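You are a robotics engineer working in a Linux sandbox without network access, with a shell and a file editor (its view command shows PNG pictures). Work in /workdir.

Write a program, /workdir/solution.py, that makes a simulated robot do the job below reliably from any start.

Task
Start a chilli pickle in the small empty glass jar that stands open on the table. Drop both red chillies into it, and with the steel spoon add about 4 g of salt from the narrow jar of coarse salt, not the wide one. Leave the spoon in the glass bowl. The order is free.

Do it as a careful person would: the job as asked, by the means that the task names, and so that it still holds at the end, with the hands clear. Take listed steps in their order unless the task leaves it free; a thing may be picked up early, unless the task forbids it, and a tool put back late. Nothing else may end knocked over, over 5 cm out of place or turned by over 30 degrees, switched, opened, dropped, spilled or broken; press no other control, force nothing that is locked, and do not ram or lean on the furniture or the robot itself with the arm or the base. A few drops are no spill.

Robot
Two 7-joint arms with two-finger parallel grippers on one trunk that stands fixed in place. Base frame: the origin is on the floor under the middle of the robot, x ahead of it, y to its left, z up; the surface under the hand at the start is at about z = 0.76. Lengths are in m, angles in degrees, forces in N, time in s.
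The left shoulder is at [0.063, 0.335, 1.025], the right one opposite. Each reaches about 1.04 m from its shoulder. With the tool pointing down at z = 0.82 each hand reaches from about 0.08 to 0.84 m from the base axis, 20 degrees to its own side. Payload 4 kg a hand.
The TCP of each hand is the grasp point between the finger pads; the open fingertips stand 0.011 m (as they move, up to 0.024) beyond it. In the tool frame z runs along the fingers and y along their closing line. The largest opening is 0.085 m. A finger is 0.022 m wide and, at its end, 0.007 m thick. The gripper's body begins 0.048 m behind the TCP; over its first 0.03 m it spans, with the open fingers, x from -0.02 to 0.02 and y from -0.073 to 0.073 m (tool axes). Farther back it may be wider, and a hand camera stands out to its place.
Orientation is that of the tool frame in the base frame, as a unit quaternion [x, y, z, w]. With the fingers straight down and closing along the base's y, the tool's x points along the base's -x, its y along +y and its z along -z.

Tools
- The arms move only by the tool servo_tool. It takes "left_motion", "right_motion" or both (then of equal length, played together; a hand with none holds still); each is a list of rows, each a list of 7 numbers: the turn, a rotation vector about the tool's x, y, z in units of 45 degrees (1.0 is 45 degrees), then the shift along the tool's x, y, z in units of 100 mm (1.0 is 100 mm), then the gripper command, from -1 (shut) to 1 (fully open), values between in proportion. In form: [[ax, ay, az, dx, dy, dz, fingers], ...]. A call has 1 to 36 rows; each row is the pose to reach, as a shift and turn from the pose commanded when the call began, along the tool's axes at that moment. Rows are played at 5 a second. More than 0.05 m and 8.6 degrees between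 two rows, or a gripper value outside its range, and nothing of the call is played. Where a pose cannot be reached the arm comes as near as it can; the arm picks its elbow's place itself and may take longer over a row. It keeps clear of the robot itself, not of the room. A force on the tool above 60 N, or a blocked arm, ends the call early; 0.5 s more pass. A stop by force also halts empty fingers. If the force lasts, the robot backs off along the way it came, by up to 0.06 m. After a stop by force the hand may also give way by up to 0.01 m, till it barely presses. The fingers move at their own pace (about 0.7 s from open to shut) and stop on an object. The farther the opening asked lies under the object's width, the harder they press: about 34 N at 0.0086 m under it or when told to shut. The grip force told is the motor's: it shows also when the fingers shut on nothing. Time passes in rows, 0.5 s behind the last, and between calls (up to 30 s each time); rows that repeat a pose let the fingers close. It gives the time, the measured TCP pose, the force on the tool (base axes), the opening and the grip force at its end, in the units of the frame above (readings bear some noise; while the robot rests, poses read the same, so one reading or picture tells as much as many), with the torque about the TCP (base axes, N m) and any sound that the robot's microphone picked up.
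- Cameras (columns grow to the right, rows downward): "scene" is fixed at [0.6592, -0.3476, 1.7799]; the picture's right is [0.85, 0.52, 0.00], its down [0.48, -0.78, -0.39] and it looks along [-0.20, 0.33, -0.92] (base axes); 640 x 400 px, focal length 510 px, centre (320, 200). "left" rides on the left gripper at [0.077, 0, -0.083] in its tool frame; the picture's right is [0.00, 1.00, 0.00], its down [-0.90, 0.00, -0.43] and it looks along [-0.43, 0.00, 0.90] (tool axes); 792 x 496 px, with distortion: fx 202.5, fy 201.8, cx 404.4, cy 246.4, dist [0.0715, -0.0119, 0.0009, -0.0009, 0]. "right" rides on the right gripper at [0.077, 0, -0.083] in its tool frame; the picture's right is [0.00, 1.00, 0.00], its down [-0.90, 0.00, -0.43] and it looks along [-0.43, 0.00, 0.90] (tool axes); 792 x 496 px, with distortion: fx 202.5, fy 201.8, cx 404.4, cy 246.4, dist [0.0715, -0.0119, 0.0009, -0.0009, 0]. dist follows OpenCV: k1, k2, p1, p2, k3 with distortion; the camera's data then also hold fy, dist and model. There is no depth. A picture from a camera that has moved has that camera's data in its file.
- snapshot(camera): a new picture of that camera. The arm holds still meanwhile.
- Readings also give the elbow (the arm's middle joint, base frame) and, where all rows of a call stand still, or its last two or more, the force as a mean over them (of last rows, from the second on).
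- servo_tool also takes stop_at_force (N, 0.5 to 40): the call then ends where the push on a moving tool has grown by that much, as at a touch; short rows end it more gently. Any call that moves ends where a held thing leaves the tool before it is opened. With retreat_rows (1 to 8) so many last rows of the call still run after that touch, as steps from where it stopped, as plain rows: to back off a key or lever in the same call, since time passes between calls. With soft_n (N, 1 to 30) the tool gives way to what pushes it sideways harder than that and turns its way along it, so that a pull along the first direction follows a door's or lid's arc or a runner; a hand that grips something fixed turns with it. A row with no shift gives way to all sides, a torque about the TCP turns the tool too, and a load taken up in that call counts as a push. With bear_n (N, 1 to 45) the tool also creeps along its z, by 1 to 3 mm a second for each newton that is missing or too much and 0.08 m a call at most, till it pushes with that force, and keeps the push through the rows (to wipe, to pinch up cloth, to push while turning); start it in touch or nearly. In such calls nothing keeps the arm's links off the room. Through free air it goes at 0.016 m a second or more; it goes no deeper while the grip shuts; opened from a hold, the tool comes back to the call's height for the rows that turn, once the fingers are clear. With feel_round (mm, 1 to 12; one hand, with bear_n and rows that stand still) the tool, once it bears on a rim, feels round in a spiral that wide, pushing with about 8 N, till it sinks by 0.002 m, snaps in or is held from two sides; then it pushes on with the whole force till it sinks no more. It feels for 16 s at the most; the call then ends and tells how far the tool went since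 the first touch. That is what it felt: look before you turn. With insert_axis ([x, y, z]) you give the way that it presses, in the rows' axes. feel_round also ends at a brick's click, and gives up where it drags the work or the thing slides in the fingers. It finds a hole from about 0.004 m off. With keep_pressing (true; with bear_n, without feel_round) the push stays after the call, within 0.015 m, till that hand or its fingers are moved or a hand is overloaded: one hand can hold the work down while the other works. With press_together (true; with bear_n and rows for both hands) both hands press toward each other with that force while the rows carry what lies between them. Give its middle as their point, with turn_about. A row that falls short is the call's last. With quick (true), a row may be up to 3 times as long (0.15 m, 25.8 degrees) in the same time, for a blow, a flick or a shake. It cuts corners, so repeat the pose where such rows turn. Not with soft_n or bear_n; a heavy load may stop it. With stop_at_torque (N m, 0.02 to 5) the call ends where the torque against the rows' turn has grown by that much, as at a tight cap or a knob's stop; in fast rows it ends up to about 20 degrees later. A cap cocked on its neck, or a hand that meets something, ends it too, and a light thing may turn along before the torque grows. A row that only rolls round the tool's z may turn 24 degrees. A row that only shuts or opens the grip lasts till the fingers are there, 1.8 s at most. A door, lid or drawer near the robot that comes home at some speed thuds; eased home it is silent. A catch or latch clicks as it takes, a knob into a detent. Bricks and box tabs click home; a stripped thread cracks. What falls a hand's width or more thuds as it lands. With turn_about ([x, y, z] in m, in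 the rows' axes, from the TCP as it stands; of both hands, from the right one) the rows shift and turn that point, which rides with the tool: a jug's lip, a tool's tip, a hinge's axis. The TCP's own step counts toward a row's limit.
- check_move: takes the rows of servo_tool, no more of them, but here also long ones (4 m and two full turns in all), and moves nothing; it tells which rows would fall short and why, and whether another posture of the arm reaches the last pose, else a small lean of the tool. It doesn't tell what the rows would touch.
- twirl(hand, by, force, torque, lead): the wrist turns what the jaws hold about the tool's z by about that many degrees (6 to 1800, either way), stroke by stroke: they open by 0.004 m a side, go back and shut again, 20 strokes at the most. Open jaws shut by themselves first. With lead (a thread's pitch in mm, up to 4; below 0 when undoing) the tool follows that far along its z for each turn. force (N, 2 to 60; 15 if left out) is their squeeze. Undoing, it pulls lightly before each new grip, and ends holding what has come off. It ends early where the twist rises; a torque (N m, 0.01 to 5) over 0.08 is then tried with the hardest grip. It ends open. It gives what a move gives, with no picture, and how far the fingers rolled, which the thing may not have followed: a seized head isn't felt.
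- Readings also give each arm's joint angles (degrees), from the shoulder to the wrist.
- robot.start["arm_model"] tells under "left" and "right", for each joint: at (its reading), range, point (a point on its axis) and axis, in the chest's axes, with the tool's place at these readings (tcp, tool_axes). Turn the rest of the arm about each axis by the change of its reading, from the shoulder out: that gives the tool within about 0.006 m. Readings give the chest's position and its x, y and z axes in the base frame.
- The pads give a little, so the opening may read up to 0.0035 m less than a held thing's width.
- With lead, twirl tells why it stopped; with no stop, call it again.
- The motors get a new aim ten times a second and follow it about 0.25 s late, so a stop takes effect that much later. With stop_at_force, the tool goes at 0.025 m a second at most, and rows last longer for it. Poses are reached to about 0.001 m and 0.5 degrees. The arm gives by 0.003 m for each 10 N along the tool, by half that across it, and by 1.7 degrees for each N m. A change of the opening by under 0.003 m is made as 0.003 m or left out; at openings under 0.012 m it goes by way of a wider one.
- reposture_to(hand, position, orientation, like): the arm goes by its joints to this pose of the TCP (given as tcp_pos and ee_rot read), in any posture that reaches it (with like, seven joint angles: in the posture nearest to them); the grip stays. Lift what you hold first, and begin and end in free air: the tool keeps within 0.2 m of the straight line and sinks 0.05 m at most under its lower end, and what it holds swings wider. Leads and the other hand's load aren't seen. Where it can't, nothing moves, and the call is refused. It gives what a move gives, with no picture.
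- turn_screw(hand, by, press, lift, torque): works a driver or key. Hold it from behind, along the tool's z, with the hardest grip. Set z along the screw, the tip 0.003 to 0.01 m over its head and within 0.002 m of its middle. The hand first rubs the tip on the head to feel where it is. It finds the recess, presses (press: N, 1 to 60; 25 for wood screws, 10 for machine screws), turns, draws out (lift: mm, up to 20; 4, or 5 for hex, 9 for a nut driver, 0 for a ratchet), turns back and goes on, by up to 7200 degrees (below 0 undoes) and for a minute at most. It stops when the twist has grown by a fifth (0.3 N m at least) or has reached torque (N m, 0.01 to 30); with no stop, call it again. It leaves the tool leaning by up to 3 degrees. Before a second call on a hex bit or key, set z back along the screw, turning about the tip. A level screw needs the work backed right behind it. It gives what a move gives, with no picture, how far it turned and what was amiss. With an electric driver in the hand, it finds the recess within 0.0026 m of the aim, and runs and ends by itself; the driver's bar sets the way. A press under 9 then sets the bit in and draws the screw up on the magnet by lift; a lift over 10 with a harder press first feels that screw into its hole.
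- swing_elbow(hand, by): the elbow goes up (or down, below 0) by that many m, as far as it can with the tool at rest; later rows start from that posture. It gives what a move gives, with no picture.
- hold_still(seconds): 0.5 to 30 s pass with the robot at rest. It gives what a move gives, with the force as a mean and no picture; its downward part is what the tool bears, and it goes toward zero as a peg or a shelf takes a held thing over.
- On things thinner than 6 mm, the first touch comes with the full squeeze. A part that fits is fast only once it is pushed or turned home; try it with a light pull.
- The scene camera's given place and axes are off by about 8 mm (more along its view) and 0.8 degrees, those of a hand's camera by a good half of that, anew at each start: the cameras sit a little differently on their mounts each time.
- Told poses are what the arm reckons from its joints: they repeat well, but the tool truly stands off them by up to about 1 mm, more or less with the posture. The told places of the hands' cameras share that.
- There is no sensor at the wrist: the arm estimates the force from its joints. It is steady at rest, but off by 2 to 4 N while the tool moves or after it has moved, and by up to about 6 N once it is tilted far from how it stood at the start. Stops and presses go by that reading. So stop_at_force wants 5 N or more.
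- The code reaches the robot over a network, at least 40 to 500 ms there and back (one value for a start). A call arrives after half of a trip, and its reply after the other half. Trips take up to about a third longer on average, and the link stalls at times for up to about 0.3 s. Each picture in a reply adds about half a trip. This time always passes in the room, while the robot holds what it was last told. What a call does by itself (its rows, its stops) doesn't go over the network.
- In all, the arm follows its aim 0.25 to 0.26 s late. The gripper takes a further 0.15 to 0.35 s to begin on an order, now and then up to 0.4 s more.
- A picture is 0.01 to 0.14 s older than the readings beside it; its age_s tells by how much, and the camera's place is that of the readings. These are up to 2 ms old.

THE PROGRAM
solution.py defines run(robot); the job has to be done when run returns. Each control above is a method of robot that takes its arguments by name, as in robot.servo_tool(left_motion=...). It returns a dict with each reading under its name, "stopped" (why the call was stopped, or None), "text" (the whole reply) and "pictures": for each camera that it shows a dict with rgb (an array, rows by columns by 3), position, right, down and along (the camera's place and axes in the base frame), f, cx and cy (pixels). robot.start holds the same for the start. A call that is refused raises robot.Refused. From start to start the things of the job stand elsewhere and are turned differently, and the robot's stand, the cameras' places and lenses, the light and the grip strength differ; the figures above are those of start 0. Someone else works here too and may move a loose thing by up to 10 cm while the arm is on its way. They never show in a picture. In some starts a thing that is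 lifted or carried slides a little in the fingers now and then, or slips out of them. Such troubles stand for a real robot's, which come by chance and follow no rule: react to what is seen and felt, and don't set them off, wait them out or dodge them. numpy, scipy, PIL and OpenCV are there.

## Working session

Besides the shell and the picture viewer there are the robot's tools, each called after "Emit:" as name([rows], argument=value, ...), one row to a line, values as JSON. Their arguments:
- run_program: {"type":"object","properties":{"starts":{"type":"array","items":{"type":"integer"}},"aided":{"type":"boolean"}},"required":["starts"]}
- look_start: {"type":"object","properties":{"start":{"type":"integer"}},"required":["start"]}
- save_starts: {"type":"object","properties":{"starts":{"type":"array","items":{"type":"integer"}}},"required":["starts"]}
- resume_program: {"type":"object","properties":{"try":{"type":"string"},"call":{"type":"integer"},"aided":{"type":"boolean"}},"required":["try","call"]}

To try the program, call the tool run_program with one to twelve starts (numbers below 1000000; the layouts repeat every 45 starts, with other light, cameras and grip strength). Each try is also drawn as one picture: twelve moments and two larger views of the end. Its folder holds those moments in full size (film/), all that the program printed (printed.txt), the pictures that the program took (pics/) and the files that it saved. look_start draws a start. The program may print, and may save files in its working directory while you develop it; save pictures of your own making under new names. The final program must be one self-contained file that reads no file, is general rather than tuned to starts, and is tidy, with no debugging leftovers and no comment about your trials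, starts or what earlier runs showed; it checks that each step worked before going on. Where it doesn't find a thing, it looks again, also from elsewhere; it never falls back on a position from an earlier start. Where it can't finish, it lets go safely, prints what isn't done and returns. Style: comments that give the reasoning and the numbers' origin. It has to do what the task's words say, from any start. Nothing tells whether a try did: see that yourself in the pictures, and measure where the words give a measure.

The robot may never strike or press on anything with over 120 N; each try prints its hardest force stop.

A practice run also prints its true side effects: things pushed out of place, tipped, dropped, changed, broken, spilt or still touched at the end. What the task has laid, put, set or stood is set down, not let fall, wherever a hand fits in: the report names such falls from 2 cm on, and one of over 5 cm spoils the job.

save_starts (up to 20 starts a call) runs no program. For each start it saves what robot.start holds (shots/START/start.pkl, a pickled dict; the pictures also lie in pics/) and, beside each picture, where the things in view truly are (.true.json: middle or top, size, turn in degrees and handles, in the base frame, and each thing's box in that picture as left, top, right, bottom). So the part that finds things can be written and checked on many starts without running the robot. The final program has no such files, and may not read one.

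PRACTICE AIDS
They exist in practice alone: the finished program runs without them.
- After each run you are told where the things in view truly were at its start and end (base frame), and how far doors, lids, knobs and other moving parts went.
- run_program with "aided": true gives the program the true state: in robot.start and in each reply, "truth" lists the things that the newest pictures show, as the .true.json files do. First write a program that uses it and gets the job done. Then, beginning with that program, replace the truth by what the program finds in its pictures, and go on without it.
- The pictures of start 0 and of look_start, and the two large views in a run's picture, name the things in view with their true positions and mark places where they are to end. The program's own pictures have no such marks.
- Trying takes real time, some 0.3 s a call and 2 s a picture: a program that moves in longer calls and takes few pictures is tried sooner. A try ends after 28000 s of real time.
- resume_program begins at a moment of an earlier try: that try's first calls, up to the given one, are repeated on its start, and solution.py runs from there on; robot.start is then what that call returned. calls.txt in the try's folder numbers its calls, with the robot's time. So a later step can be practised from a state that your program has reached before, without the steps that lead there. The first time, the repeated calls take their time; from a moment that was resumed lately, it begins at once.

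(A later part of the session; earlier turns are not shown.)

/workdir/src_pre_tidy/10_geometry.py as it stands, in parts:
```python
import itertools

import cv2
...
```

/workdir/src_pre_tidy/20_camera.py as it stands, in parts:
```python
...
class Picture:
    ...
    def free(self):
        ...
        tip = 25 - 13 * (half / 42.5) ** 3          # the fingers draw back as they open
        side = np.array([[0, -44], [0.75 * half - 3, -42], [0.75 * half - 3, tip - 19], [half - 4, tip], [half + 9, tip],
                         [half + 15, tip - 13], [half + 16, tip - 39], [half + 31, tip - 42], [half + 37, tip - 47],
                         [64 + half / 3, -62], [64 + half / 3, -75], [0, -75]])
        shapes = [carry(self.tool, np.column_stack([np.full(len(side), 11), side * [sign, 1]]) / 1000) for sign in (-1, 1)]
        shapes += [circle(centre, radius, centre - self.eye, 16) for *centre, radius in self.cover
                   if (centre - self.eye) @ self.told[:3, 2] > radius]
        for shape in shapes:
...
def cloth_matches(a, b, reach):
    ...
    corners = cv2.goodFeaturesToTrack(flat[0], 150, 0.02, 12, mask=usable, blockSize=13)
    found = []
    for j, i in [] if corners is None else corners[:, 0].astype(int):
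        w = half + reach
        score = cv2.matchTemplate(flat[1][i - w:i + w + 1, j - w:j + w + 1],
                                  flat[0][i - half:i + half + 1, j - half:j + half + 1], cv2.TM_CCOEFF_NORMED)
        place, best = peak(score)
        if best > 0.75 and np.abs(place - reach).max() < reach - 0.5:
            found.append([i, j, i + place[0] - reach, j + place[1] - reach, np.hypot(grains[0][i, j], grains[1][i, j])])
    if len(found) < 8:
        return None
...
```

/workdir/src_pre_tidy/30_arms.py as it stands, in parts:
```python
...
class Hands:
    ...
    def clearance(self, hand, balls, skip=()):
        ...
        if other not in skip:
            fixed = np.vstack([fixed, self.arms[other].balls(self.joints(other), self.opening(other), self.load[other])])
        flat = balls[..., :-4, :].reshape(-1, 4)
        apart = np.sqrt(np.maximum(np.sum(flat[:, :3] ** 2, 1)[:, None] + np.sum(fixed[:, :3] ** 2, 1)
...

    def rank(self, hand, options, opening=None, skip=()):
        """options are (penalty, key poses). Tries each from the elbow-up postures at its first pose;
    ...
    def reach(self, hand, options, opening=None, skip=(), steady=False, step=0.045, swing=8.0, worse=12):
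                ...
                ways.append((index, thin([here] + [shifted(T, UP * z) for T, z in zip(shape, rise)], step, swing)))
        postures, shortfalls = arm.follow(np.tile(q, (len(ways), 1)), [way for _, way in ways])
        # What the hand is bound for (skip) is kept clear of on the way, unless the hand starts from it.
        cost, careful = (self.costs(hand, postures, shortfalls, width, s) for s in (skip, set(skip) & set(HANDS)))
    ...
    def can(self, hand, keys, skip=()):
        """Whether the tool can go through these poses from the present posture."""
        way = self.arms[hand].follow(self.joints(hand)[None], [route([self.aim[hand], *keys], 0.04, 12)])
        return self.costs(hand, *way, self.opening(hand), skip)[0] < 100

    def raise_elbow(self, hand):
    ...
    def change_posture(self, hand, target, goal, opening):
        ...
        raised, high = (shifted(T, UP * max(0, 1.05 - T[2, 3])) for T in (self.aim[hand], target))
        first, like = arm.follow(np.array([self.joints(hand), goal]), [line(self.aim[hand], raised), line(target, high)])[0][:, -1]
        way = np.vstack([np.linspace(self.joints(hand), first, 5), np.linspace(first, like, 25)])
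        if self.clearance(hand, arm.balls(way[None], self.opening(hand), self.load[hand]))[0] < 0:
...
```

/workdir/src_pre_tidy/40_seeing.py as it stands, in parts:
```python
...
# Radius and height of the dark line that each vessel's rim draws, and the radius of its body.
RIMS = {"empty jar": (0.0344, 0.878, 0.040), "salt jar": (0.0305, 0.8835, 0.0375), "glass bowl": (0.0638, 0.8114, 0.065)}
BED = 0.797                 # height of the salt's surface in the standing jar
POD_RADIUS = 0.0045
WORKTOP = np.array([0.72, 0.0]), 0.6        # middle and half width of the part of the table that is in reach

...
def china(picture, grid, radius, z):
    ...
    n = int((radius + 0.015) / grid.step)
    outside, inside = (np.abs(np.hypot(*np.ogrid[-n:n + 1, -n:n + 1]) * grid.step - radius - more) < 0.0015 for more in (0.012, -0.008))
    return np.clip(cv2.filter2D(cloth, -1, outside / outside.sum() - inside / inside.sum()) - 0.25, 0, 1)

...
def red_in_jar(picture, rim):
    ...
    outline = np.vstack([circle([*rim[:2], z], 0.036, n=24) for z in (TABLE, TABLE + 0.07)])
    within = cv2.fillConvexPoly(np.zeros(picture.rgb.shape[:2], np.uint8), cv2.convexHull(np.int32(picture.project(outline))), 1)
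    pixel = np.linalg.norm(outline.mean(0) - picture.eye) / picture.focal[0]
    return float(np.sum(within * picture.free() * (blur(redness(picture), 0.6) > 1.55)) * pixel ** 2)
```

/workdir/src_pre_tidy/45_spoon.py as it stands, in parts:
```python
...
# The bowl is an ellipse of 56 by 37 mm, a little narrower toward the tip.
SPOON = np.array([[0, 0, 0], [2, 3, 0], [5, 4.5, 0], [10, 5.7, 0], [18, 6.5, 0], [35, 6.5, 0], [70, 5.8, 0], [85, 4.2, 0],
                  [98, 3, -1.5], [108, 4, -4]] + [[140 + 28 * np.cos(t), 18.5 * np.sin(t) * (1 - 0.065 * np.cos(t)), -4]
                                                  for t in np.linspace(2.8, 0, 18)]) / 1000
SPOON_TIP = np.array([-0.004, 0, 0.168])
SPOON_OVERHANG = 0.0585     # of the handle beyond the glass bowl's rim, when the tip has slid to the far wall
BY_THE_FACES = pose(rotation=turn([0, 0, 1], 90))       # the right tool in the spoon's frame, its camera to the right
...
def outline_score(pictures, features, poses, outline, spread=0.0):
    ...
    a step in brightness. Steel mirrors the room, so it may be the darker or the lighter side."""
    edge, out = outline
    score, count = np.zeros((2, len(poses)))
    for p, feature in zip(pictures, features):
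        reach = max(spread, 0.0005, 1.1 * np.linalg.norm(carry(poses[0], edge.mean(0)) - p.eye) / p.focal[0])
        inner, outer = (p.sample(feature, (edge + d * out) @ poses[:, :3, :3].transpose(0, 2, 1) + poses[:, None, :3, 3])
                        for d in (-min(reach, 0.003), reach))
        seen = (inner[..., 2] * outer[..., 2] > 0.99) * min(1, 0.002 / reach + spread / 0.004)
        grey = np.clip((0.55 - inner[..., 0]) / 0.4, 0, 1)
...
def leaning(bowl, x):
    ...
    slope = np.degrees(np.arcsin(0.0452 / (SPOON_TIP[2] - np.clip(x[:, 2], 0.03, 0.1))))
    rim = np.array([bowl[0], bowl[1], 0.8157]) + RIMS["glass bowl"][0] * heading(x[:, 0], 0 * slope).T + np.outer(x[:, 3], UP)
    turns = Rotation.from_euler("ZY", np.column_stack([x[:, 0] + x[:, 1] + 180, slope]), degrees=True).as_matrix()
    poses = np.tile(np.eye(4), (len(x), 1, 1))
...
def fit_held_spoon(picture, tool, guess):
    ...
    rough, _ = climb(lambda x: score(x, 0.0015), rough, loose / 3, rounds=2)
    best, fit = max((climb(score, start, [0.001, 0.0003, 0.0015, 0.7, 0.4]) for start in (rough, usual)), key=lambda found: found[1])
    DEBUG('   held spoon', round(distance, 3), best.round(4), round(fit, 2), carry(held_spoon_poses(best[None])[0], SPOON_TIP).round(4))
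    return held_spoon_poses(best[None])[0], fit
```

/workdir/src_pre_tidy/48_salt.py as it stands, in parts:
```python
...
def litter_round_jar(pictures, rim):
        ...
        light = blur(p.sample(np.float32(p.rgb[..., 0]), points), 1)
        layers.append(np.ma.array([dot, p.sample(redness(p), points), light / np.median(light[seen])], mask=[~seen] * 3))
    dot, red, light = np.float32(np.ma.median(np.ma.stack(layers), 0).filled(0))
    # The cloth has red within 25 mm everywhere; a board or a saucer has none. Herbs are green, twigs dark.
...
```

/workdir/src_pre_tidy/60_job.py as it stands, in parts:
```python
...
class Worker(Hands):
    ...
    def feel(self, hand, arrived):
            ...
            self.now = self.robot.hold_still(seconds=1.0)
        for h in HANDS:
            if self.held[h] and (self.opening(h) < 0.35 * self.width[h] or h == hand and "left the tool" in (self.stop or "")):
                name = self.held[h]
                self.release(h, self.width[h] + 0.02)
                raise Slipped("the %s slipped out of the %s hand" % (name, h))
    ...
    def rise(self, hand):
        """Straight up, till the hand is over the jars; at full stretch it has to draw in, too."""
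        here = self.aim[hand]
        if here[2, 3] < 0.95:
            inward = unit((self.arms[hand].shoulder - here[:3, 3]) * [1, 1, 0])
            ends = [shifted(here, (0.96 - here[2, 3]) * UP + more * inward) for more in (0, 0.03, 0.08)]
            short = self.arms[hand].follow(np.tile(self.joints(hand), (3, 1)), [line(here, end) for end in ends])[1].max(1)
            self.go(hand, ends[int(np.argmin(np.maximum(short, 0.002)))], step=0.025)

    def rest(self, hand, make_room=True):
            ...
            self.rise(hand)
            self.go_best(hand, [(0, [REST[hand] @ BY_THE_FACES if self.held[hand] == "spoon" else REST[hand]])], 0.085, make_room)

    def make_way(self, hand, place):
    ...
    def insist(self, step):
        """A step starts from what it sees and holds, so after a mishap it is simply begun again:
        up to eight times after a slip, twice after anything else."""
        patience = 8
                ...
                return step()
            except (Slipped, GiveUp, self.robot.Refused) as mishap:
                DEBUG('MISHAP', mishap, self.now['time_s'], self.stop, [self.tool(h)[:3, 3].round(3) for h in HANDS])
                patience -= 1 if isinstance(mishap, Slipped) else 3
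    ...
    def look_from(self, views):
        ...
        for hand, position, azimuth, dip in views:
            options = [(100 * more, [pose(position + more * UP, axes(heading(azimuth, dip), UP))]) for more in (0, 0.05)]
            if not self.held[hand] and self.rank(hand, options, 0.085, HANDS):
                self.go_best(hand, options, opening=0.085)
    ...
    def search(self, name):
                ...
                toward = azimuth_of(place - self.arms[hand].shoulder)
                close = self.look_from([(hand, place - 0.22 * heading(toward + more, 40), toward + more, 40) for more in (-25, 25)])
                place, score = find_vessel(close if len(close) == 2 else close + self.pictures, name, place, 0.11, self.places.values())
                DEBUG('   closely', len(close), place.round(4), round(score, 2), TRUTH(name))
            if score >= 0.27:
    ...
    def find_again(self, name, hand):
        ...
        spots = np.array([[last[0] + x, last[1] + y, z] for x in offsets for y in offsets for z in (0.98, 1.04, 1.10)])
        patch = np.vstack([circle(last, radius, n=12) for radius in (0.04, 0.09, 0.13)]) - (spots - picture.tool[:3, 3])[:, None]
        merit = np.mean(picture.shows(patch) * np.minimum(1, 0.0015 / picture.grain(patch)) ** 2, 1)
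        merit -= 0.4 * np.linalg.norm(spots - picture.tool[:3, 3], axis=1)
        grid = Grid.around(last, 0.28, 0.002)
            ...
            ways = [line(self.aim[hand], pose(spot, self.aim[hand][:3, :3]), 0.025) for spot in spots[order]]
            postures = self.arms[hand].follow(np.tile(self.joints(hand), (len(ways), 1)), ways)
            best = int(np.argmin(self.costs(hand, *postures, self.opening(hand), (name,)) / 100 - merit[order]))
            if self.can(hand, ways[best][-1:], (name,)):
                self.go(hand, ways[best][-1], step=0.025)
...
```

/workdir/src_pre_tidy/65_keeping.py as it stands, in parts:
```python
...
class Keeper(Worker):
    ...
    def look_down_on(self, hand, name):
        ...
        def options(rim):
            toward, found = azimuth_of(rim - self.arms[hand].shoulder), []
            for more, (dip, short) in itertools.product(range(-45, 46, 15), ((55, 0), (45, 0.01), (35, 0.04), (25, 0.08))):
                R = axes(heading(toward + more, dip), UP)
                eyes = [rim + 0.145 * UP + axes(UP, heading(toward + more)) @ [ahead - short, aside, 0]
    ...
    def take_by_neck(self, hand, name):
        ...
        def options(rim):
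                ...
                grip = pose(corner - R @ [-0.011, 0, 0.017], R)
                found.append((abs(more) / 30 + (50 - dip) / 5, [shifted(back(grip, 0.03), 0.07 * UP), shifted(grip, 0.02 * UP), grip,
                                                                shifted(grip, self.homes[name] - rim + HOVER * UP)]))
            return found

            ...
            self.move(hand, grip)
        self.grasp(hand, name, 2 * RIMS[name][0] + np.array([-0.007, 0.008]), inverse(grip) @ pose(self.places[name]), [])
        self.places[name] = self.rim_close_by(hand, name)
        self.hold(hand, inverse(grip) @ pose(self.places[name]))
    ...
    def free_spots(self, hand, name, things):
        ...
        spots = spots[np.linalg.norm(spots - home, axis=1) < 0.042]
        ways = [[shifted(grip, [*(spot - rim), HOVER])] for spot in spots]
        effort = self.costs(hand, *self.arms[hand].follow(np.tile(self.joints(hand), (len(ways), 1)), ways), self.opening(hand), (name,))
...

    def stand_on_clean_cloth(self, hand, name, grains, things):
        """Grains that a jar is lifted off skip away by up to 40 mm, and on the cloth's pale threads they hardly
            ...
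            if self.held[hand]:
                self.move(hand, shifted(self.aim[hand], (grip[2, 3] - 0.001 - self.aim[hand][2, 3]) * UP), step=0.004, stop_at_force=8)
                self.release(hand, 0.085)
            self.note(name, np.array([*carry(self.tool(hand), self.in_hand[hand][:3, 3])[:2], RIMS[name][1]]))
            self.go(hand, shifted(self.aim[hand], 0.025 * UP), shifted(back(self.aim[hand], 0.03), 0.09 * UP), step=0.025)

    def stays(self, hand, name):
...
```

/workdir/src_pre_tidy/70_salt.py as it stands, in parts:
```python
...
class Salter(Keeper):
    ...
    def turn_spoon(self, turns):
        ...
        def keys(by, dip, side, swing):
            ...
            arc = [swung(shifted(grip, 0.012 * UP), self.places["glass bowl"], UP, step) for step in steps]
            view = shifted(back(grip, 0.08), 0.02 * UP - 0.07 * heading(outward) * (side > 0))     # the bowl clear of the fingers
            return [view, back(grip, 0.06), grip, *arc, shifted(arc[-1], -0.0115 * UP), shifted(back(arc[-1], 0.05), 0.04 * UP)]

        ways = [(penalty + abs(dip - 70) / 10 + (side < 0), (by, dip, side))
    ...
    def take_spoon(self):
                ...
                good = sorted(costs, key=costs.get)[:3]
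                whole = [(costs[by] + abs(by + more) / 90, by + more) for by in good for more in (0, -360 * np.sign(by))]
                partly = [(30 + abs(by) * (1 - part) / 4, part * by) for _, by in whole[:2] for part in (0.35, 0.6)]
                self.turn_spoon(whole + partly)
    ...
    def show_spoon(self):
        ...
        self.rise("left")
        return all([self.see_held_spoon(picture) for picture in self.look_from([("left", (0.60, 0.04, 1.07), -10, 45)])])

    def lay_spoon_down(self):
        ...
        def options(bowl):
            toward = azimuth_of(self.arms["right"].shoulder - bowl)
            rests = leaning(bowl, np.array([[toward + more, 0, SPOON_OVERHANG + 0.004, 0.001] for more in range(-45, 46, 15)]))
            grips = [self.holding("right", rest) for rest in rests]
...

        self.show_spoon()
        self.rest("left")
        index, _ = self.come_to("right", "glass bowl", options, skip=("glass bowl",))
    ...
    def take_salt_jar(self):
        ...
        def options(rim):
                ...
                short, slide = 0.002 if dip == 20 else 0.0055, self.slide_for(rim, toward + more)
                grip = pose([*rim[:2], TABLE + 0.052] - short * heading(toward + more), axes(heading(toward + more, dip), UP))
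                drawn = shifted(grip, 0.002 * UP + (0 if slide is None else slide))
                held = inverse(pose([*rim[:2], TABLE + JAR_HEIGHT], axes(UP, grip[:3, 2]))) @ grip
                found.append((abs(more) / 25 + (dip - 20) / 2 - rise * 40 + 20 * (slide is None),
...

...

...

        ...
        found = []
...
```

```bash
cd /workdir && cat > /tmp/tidy.py <<'EOF'
exec(open('/workdir/dev/ed.py').read())
e=Ed('src/10_geometry.py')
e.rep('import itertools\n','''"""Starts a chilli pickle: about 4 g of salt and both red chillies go into the small empty jar.

The two hand cameras find everything, after they have been set right against the tablecloth. The right hand takes
the spoon; the left one tilts the narrow salt jar toward it. Each spoonful is tipped out deep in the pickle jar,
and the grains on its floor are counted until they make up 4 g. Then the salt jar and the spoon go back, and the
chillies are dropped in. Every step looks again just before it acts, and checks afterwards what it has done.

Lengths are in m and angles in degrees unless a comment says otherwise; a pose is a 4 by 4 matrix in the base
frame. The things' sizes are measured from pictures of them; their places are found anew each time.
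"""
import itertools
''')
e=Ed('src/20_camera.py')
e.rep('''        side = np.array([[0, -44], [0.75 * half - 3, -42], [0.75 * half - 3, tip - 19], [half - 4, tip], [half + 9, tip],
                         [half + 15, tip - 13], [half + 16, tip - 39], [half + 31, tip - 42], [half + 37, tip - 47],
                         [64 + half / 3, -62], [64 + half / 3, -75], [0, -75]])
        shapes = [carry(self.tool, np.column_stack([np.full(len(side), 11), side * [sign, 1]]) / 1000) for sign in (-1, 1)]
''','''        side = np.array([[0, -44], [0.75 * half - 3, -42], [0.75 * half - 3, tip - 19], [half - 4, tip],
                         [half + 9, tip], [half + 15, tip - 13], [half + 16, tip - 39], [half + 31, tip - 42],
                         [half + 37, tip - 47], [64 + half / 3, -62], [64 + half / 3, -75], [0, -75]])
        shapes = [carry(self.tool, np.column_stack([np.full(len(side), 11), side * [sign, 1]]) / 1000)
                  for sign in (-1, 1)]
''')
e=Ed('src/30_arms.py')
e.rep('''            fixed = np.vstack([fixed, self.arms[other].balls(self.joints(other), self.opening(other), self.load[other])])
''','''            arm = self.arms[other].balls(self.joints(other), self.opening(other), self.load[other])
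            fixed = np.vstack([fixed, arm])
''')
e.rep('''        first, like = arm.follow(np.array([self.joints(hand), goal]), [line(self.aim[hand], raised), line(target, high)])[0][:, -1]
''','''        lifts = [line(self.aim[hand], raised), line(target, high)]
        first, like = arm.follow(np.array([self.joints(hand), goal]), lifts)[0][:, -1]
''')
e=Ed('src/40_seeing.py')
e.rep('''RIMS = {"empty jar": (0.0344, 0.878, 0.040), "salt jar": (0.0305, 0.8835, 0.0375), "glass bowl": (0.0638, 0.8114, 0.065)}
''','''RIMS = {"empty jar": (0.0344, 0.878, 0.040),
        "salt jar": (0.0305, 0.8835, 0.0375),
        "glass bowl": (0.0638, 0.8114, 0.065)}
''')
e.rep('''    outside, inside = (np.abs(np.hypot(*np.ogrid[-n:n + 1, -n:n + 1]) * grid.step - radius - more) < 0.0015 for more in (0.012, -0.008))
''','''    beyond = np.hypot(*np.ogrid[-n:n + 1, -n:n + 1]) * grid.step - radius
    outside, inside = (np.abs(beyond - more) < 0.0015 for more in (0.012, -0.008))
''')
e.rep('''    within = cv2.fillConvexPoly(np.zeros(picture.rgb.shape[:2], np.uint8), cv2.convexHull(np.int32(picture.project(outline))), 1)
''','''    hull = cv2.convexHull(np.int32(picture.project(outline)))
    within = cv2.fillConvexPoly(np.zeros(picture.rgb.shape[:2], np.uint8), hull, 1)
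''')
e=Ed('src/45_spoon.py')
e.between('SPOON = np.array(','SPOON_TIP','''SPOON = np.array([[0, 0, 0], [2, 3, 0], [5, 4.5, 0], [10, 5.7, 0], [18, 6.5, 0], [35, 6.5, 0], [70, 5.8, 0],
                  [85, 4.2, 0], [98, 3, -1.5], [108, 4, -4]]
                 + [[140 + 28 * np.cos(t), 18.5 * np.sin(t) * (1 - 0.065 * np.cos(t)), -4]
                    for t in np.linspace(2.8, 0, 18)]) / 1000
''')
e.rep('''        inner, outer = (p.sample(feature, (edge + d * out) @ poses[:, :3, :3].transpose(0, 2, 1) + poses[:, None, :3, 3])
                        for d in (-min(reach, 0.003), reach))
''','''        inner, outer = (p.sample(feature, (edge + d * out) @ turns + origins) for d in (-min(reach, 0.003), reach))
''')
e.rep('''    edge, out = outline
''','''    edge, out = outline
    turns, origins = poses[:, :3, :3].transpose(0, 2, 1), poses[:, None, :3, 3]
''')
e.rep('''    rim = np.array([bowl[0], bowl[1], 0.8157]) + RIMS["glass bowl"][0] * heading(x[:, 0], 0 * slope).T + np.outer(x[:, 3], UP)
''','''    rim = [*bowl[:2], 0.8157] + RIMS["glass bowl"][0] * heading(x[:, 0], 0 * slope).T + np.outer(x[:, 3], UP)
''')
e.rep('''    best, fit = max((climb(score, start, [0.001, 0.0003, 0.0015, 0.7, 0.4]) for start in (rough, usual)), key=lambda found: found[1])
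''','''    fits = [climb(score, start, [0.001, 0.0003, 0.0015, 0.7, 0.4]) for start in (rough, usual)]
    best, fit = max(fits, key=lambda found: found[1])
''')
e=Ed('src/48_salt.py')
e.rep('''        layers.append(np.ma.array([dot, p.sample(redness(p), points), light / np.median(light[seen])], mask=[~seen] * 3))
''','''        light /= np.median(light[seen])
        layers.append(np.ma.array([dot, p.sample(redness(p), points), light], mask=[~seen] * 3))
''')
e=Ed('src/60_job.py')
e.rep('''        for h in HANDS:
            if self.held[h] and (self.opening(h) < 0.35 * self.width[h] or h == hand and "left the tool" in (self.stop or "")):
''','''        for h in HANDS:
            told = h == hand and "left the tool" in (self.stop or "")
            if self.held[h] and (told or self.opening(h) < 0.35 * self.width[h]):
''')
e.rep('''            short = self.arms[hand].follow(np.tile(self.joints(hand), (3, 1)), [line(here, end) for end in ends])[1].max(1)
''','''            short = self.postures(hand, [line(here, end) for end in ends])[1].max(1)
''')
e.rep('''            self.go_best(hand, [(0, [REST[hand] @ BY_THE_FACES if self.held[hand] == "spoon" else REST[hand]])], 0.085, make_room)
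''','''            aside = REST[hand] @ BY_THE_FACES if self.held[hand] == "spoon" else REST[hand]
            self.go_best(hand, [(0, [aside])], 0.085, make_room)
''')
e.rep('''            options = [(100 * more, [pose(position + more * UP, axes(heading(azimuth, dip), UP))]) for more in (0, 0.05)]
''','''            view = pose(position, axes(heading(azimuth, dip), UP))
            options = [(100 * more, [shifted(view, more * UP)]) for more in (0, 0.05)]
''')
e.rep('''                close = self.look_from([(hand, place - 0.22 * heading(toward + more, 40), toward + more, 40) for more in (-25, 25)])
                place, score = find_vessel(close if len(close) == 2 else close + self.pictures, name, place, 0.11, self.places.values())
''','''                close = self.look_from([(hand, place - 0.22 * heading(way, 40), way, 40)
                                        for way in (toward - 25, toward + 25)])
                pictures = close if len(close) == 2 else close + self.pictures
                place, score = find_vessel(pictures, name, place, 0.11, self.places.values())
''')
e.rep('''        patch = np.vstack([circle(last, radius, n=12) for radius in (0.04, 0.09, 0.13)]) - (spots - picture.tool[:3, 3])[:, None]
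''','''        patch = np.vstack([circle(last, radius, n=12) for radius in (0.04, 0.09, 0.13)])
        patch = patch - (spots - picture.tool[:3, 3])[:, None]         # as it would lie from each spot
''')
e.rep('''            postures = self.arms[hand].follow(np.tile(self.joints(hand), (len(ways), 1)), ways)
            best = int(np.argmin(self.costs(hand, *postures, self.opening(hand), (name,)) / 100 - merit[order]))
''','''            best = int(np.argmin(self.effort(hand, ways, (name,)) / 100 - merit[order]))
''')
e=Ed('src/30_arms.py')
e.rep('''        way = self.arms[hand].follow(self.joints(hand)[None], [route([self.aim[hand], *keys], 0.04, 12)])
        return self.costs(hand, *way, self.opening(hand), skip)[0] < 100
''','''        return self.effort(hand, [route([self.aim[hand], *keys], 0.04, 12)], skip)[0] < 100
''')
e.rep('''    def rank(self, hand, options''','''    def postures(self, hand, ways):
        """Postures and shortfalls along each of these ways, from the present posture."""
        return self.arms[hand].follow(np.tile(self.joints(hand), (len(ways), 1)), ways)

    def effort(self, hand, ways, skip):
        return self.costs(hand, *self.postures(hand, ways), self.opening(hand), skip)

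    def rank(self, hand, options''')
e.rep('''        postures, shortfalls = arm.follow(np.tile(q, (len(ways), 1)), [way for _, way in ways])
''','''        postures, shortfalls = self.postures(hand, [way for _, way in ways])
''')
e=Ed('src/65_keeping.py')
e.rep('''            for more, (dip, short) in itertools.product(range(-45, 46, 15), ((55, 0), (45, 0.01), (35, 0.04), (25, 0.08))):
''','''            slants = (55, 0), (45, 0.01), (35, 0.04), (25, 0.08)
            for more, (dip, short) in itertools.product(range(-45, 46, 15), slants):
''')
e.rep('''                found.append((abs(more) / 30 + (50 - dip) / 5, [shifted(back(grip, 0.03), 0.07 * UP), shifted(grip, 0.02 * UP), grip,
                                                                shifted(grip, self.homes[name] - rim + HOVER * UP)]))
''','''                keys = [shifted(back(grip, 0.03), 0.07 * UP), shifted(grip, 0.02 * UP), grip,
                        shifted(grip, self.homes[name] - rim + HOVER * UP)]
                found.append((abs(more) / 30 + (50 - dip) / 5, keys))
''')
e.rep('''        self.grasp(hand, name, 2 * RIMS[name][0] + np.array([-0.007, 0.008]), inverse(grip) @ pose(self.places[name]), [])
''','''        neck = 2 * RIMS[name][0]
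        self.grasp(hand, name, (neck - 0.007, neck + 0.008), inverse(grip) @ pose(self.places[name]), [])
''')
e.between('''        ways = [[shifted(grip, [*(spot - rim), HOVER])] for spot in spots]''','''    def stand_on_clean_cloth''','''        effort = self.effort(hand, [[shifted(grip, [*(spot - rim), HOVER])] for spot in spots], (name,))
        walls = [circle((x, y, 0), radius + 0.015)[:, :2]
                 for other, (x, y, radius, _) in self.room.glass.items() if other != name]
        room = cKDTree(np.vstack([things, *walls, home + 1])).query(spots)[0]
        shift, stretch = (np.linalg.norm(spots - origin, axis=1) for origin in (home, self.arms[hand].shoulder[:2]))
        in_reach = (effort < 100) & (stretch < max(0.93, stretch[np.argmin(shift)] + 0.003))
        free = in_reach & (room > FOOT) | (shift < 0.001)
        costs = shift + 3 * np.maximum(0, 0.052 - room) + np.interp(stretch, (0.93, 0.95, 1.05), (0, 0.01, 0.4))
        return spots[free], costs[free]

''')
e.rep('''                self.move(hand, shifted(self.aim[hand], (grip[2, 3] - 0.001 - self.aim[hand][2, 3]) * UP), step=0.004, stop_at_force=8)
''','''                down = shifted(self.aim[hand], (grip[2, 3] - 0.001 - self.aim[hand][2, 3]) * UP)
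                self.move(hand, down, step=0.004, stop_at_force=8)
''')
e.rep('''            self.go(hand, shifted(self.aim[hand], 0.025 * UP), shifted(back(self.aim[hand], 0.03), 0.09 * UP), step=0.025)
''','''            here = self.aim[hand]
            self.go(hand, shifted(here, 0.025 * UP), shifted(back(here, 0.03), 0.09 * UP), step=0.025)
''')
e=Ed('src/70_salt.py')
e.rep('''            view = shifted(back(grip, 0.08), 0.02 * UP - 0.07 * heading(outward) * (side > 0))     # the bowl clear of the fingers
            return [view, back(grip, 0.06), grip, *arc, shifted(arc[-1], -0.0115 * UP), shifted(back(arc[-1], 0.05), 0.04 * UP)]
''','''            # From here the bowl shows clear of the fingers.
            view = shifted(back(grip, 0.08), 0.02 * UP - 0.07 * heading(outward) * (side > 0))
            return [view, back(grip, 0.06), grip, *arc,
                    shifted(arc[-1], -0.0115 * UP), shifted(back(arc[-1], 0.05), 0.04 * UP)]
''')
e.rep('''                whole = [(costs[by] + abs(by + more) / 90, by + more) for by in good for more in (0, -360 * np.sign(by))]
''','''                whole = [(costs[by] + abs(way) / 90, way) for by in good for way in (by, by - 360 * np.sign(by))]
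''')
e.rep('''        return all([self.see_held_spoon(picture) for picture in self.look_from([("left", (0.60, 0.04, 1.07), -10, 45)])])
''','''        return all(map(self.see_held_spoon, self.look_from([("left", (0.60, 0.04, 1.07), -10, 45)])))
''')
e.between('''            rests = leaning(bowl, np.array([[toward + more''','''        self.show_spoon()
        self.rest("left")''','''            found = []
            for more in range(-45, 46, 15):
                rest = leaning(bowl, np.array([[toward + more, 0, SPOON_OVERHANG + 0.004, 0.001]]))[0]
                grip = self.holding("right", rest)
                found.append((abs(more) / 15, [shifted(back(grip, 0.01), 0.09 * UP), shifted(grip, 0.015 * UP), grip,
                                               back(grip, 0.055), from_behind(rest)[0]]))
            return found

''')
e.between('''                grip = pose([*rim[:2], TABLE + 0.052] - short''','''            return found

        self.rise("left")''','''                grip = pose([*rim[:2], TABLE + 0.052] - short * heading(toward + more),
                            axes(heading(toward + more, dip), UP))
                drawn = shifted(grip, 0.002 * UP + (0 if slide is None else slide))
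                held = inverse(standing(rim, grip)) @ grip
                keys = [shifted(back(grip, 0.095), (0.015 + rise) * UP), shifted(back(grip, 0.055), rise / 2 * UP),
                        grip, drawn, shifted(drawn, 0.14 * UP), *[jar @ held for jar in self.station_at(0.62, 0.18, 0)]]
                found.append((abs(more) / 25 + (dip - 20) / 2 - rise * 40 + 20 * (slide is None), keys))
''')
e.rep('''        def options(rim):
            toward = azimuth_of(rim - self.arms["left"].shoulder)
            found = []
            for more, dip, rise''','''        def standing(rim, grip):
            return pose([*rim[:2], TABLE + JAR_HEIGHT], axes(UP, grip[:3, 2]))

        def options(rim):
            toward = azimuth_of(rim - self.arms["left"].shoulder)
            found = []
            for more, dip, rise''')
e.rep('''        jar, self.home = (pose([*where["salt jar"][:2], TABLE + JAR_HEIGHT], axes(UP, grip[:3, 2])) for where in (self.places, self.homes))
''','''        jar, self.home = standing(self.places["salt jar"], grip), standing(self.homes["salt jar"], grip)
''')
e.rep('''        return int(np.argmin([np.dot(gap(self.aim["left"], self.holding("left", jar)), (1, 0.003)) for jar in self.station]))
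''','''        gaps = [gap(self.aim["left"], self.holding("left", jar)) for jar in self.station]
        return int(np.argmin(np.dot(gaps, (1, 0.003))))
''')
e.rep('''            grazing = shifted(self.tool("left"), 0.0015 * UP)
            self.move("left", grazing, shifted(grazing, -self.slide), shifted(self.tool("left"), -self.slide), step=0.012)
''','''            steps = 0.0015 * UP, 0.0015 * UP - self.slide, -self.slide
            self.move("left", *[shifted(self.tool("left"), by) for by in steps], step=0.012)
''')
e.rep('''        stations = [self.station_at(*at) for at in itertools.product((0.54, 0.62, 0.70), (0.08, 0.16, 0.24), (-15, 0, 15))]
''','''        stations = [self.station_at(x, y, more)
                    for x in (0.54, 0.62, 0.70) for y in (0.08, 0.16, 0.24) for more in (-15, 0, 15)]
''')
e.rep('''            paths = [route([self.aim[hand]] + keys, 0.04, 12) for keys in options]
            postures = self.arms[hand].follow(np.tile(self.joints(hand), (len(paths), 1)), paths)
            costs += self.costs(hand, *postures, self.opening(hand), HANDS)
''','''            costs += self.effort(hand, [route([self.aim[hand]] + keys, 0.04, 12) for keys in options], HANDS)
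''')
e.rep('''                way = route([self.aim["right"]] + keys[:2], 0.012, 6) + route(keys[1:5], 0.006, 5) + line(*keys[4:], 0.012)
''','''                way = (route([self.aim["right"]] + keys[:2], 0.012, 6) + route(keys[1:5], 0.006, 5)
                       + line(*keys[4:], 0.012))
''')
e.rep('''                    (0.025, 0, full + 0.015, steep, -35), (0.023, 0, full + 0.018, steep, -70), (0.018, 0, 0.03, steep, -70))
''','''                    (0.025, 0, full + 0.015, steep, -35), (0.023, 0, full + 0.018, steep, -70),
                    (0.018, 0, 0.03, steep, -70))
''')
e.rep('''            found.append((abs(more - 40) / 25 + (52 - steep) / 3 + (lifted + 16) / 3, [self.holding("right", key) for key in keys]))
''','''            penalty = abs(more - 40) / 25 + (52 - steep) / 3 + (lifted + 16) / 3
            found.append((penalty, [self.holding("right", key) for key in keys]))
''')
e.rep('''        self.go("right", *line(self.aim["right"], over, 0.02), *route([over] + inside, 0.022, 8.2), *line(inside[-1], out, 0.02), swing=8.3)
''','''        way = line(self.aim["right"], over, 0.02) + route([over] + inside, 0.022, 8.2) + line(inside[-1], out, 0.02)
        self.go("right", *way, swing=8.3)
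''')
e.rep('''        for more, (dip, roll), side, z in itertools.product(range(-30, 61, 15), ((33, 62), (42, 70)), (-1, 1), (1.0, 1.04, 1.09)):
''','''        slants, heights = ((33, 62), (42, 70)), (1.0, 1.04, 1.09)
        for more, (dip, roll), side, z in itertools.product(range(-30, 61, 15), slants, (-1, 1), heights):
''')
e.rep('''            counted = np.average([salt_by_change(picture, bare, rim), salt_by_colour(picture, rim)], weights=[1.5 * alike, 1])
''','''            counts = salt_by_change(picture, bare, rim), salt_by_colour(picture, rim)
            counted = np.average(counts, weights=[1.5 * alike, 1])
''')
e.rep('(counted, alike, salt_by_change(picture, bare, rim), salt_by_colour(picture, rim))','(counted, alike, *counts)')
e=Ed('src/80_chillies.py')
e.rep('''                beside = shifted(over, 0.012 * UP - 0.05 * heading(toward + more) + side * 0.065 * heading(toward + more + 90))
                found.append((abs(more) / 30 + abs(dip + pitch - 25) / 5, [beside, over, drop, shifted(back(drop, 0.04), 0.08 * UP)]))
''','''                beside = shifted(over, axes(UP, heading(toward + more)) @ [-0.05, side * 0.065, 0.012])
                keys = [beside, over, drop, shifted(back(drop, 0.04), 0.08 * UP)]
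                found.append((abs(more) / 30 + abs(dip + pitch - 25) / 5, keys))
''')
e.rep('''            options = [(abs(wrap(2 * way[0])) / 6 + way[1] / 2 + abs(way[2]), pinch_keys(pinch(pod, *way))) for way in ways]
''','''            options = [(abs(wrap(2 * way[0])) / 6 + way[1] / 2 + abs(way[2]), pinch_keys(pinch(pod, *way)))
                       for way in ways]
''')
e=Ed('src/60_job.py')
e.rep('''        up to eight times after a slip, twice after anything else."""''','''        up to eight times after a slip, twice after anything else. That includes a picture that
        shows too little to reckon with."""''')
e.rep('except (Slipped, GiveUp, self.robot.Refused) as mishap:','except (Slipped, GiveUp, self.robot.Refused, ValueError, LookupError, cv2.error) as mishap:')
e.rep("""                DEBUG('MISHAP', mishap,""","""                DEBUG('MISHAP', mishap, '' if isinstance(mishap, (Slipped, GiveUp)) else __import__('traceback').format_exc(),""")
EOF
python3 /tmp/tidy.py && grep -n '.\{121,\}' src/*.py | grep -v DEBUG; Q=1 timeout 500 python3 dev/t.py exp/none.py 1 4 6; python3 dev/strip.py /tmp/final.py
```

```text
== start 1
In the jar: about 4.0 g of salt and 2 red chillies.
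t 308 reposes 0 pics 65 cpu 10.2
== start 4
In the jar: about 4.0 g of salt and 2 red chillies.
t 313 reposes 1 pics 59 cpu 10.6
== start 6
In the jar: about 4.0 g of salt and 2 red chillies.
t 310 reposes 0 pics 59 cpu 10.4
unused local survey layer
2285 lines; longest 120 ; over 130: 0 ; over 120: 0
```

```bash
cd /workdir && dev/build.sh exp/none.py
```

```text
2363 solution.py
```

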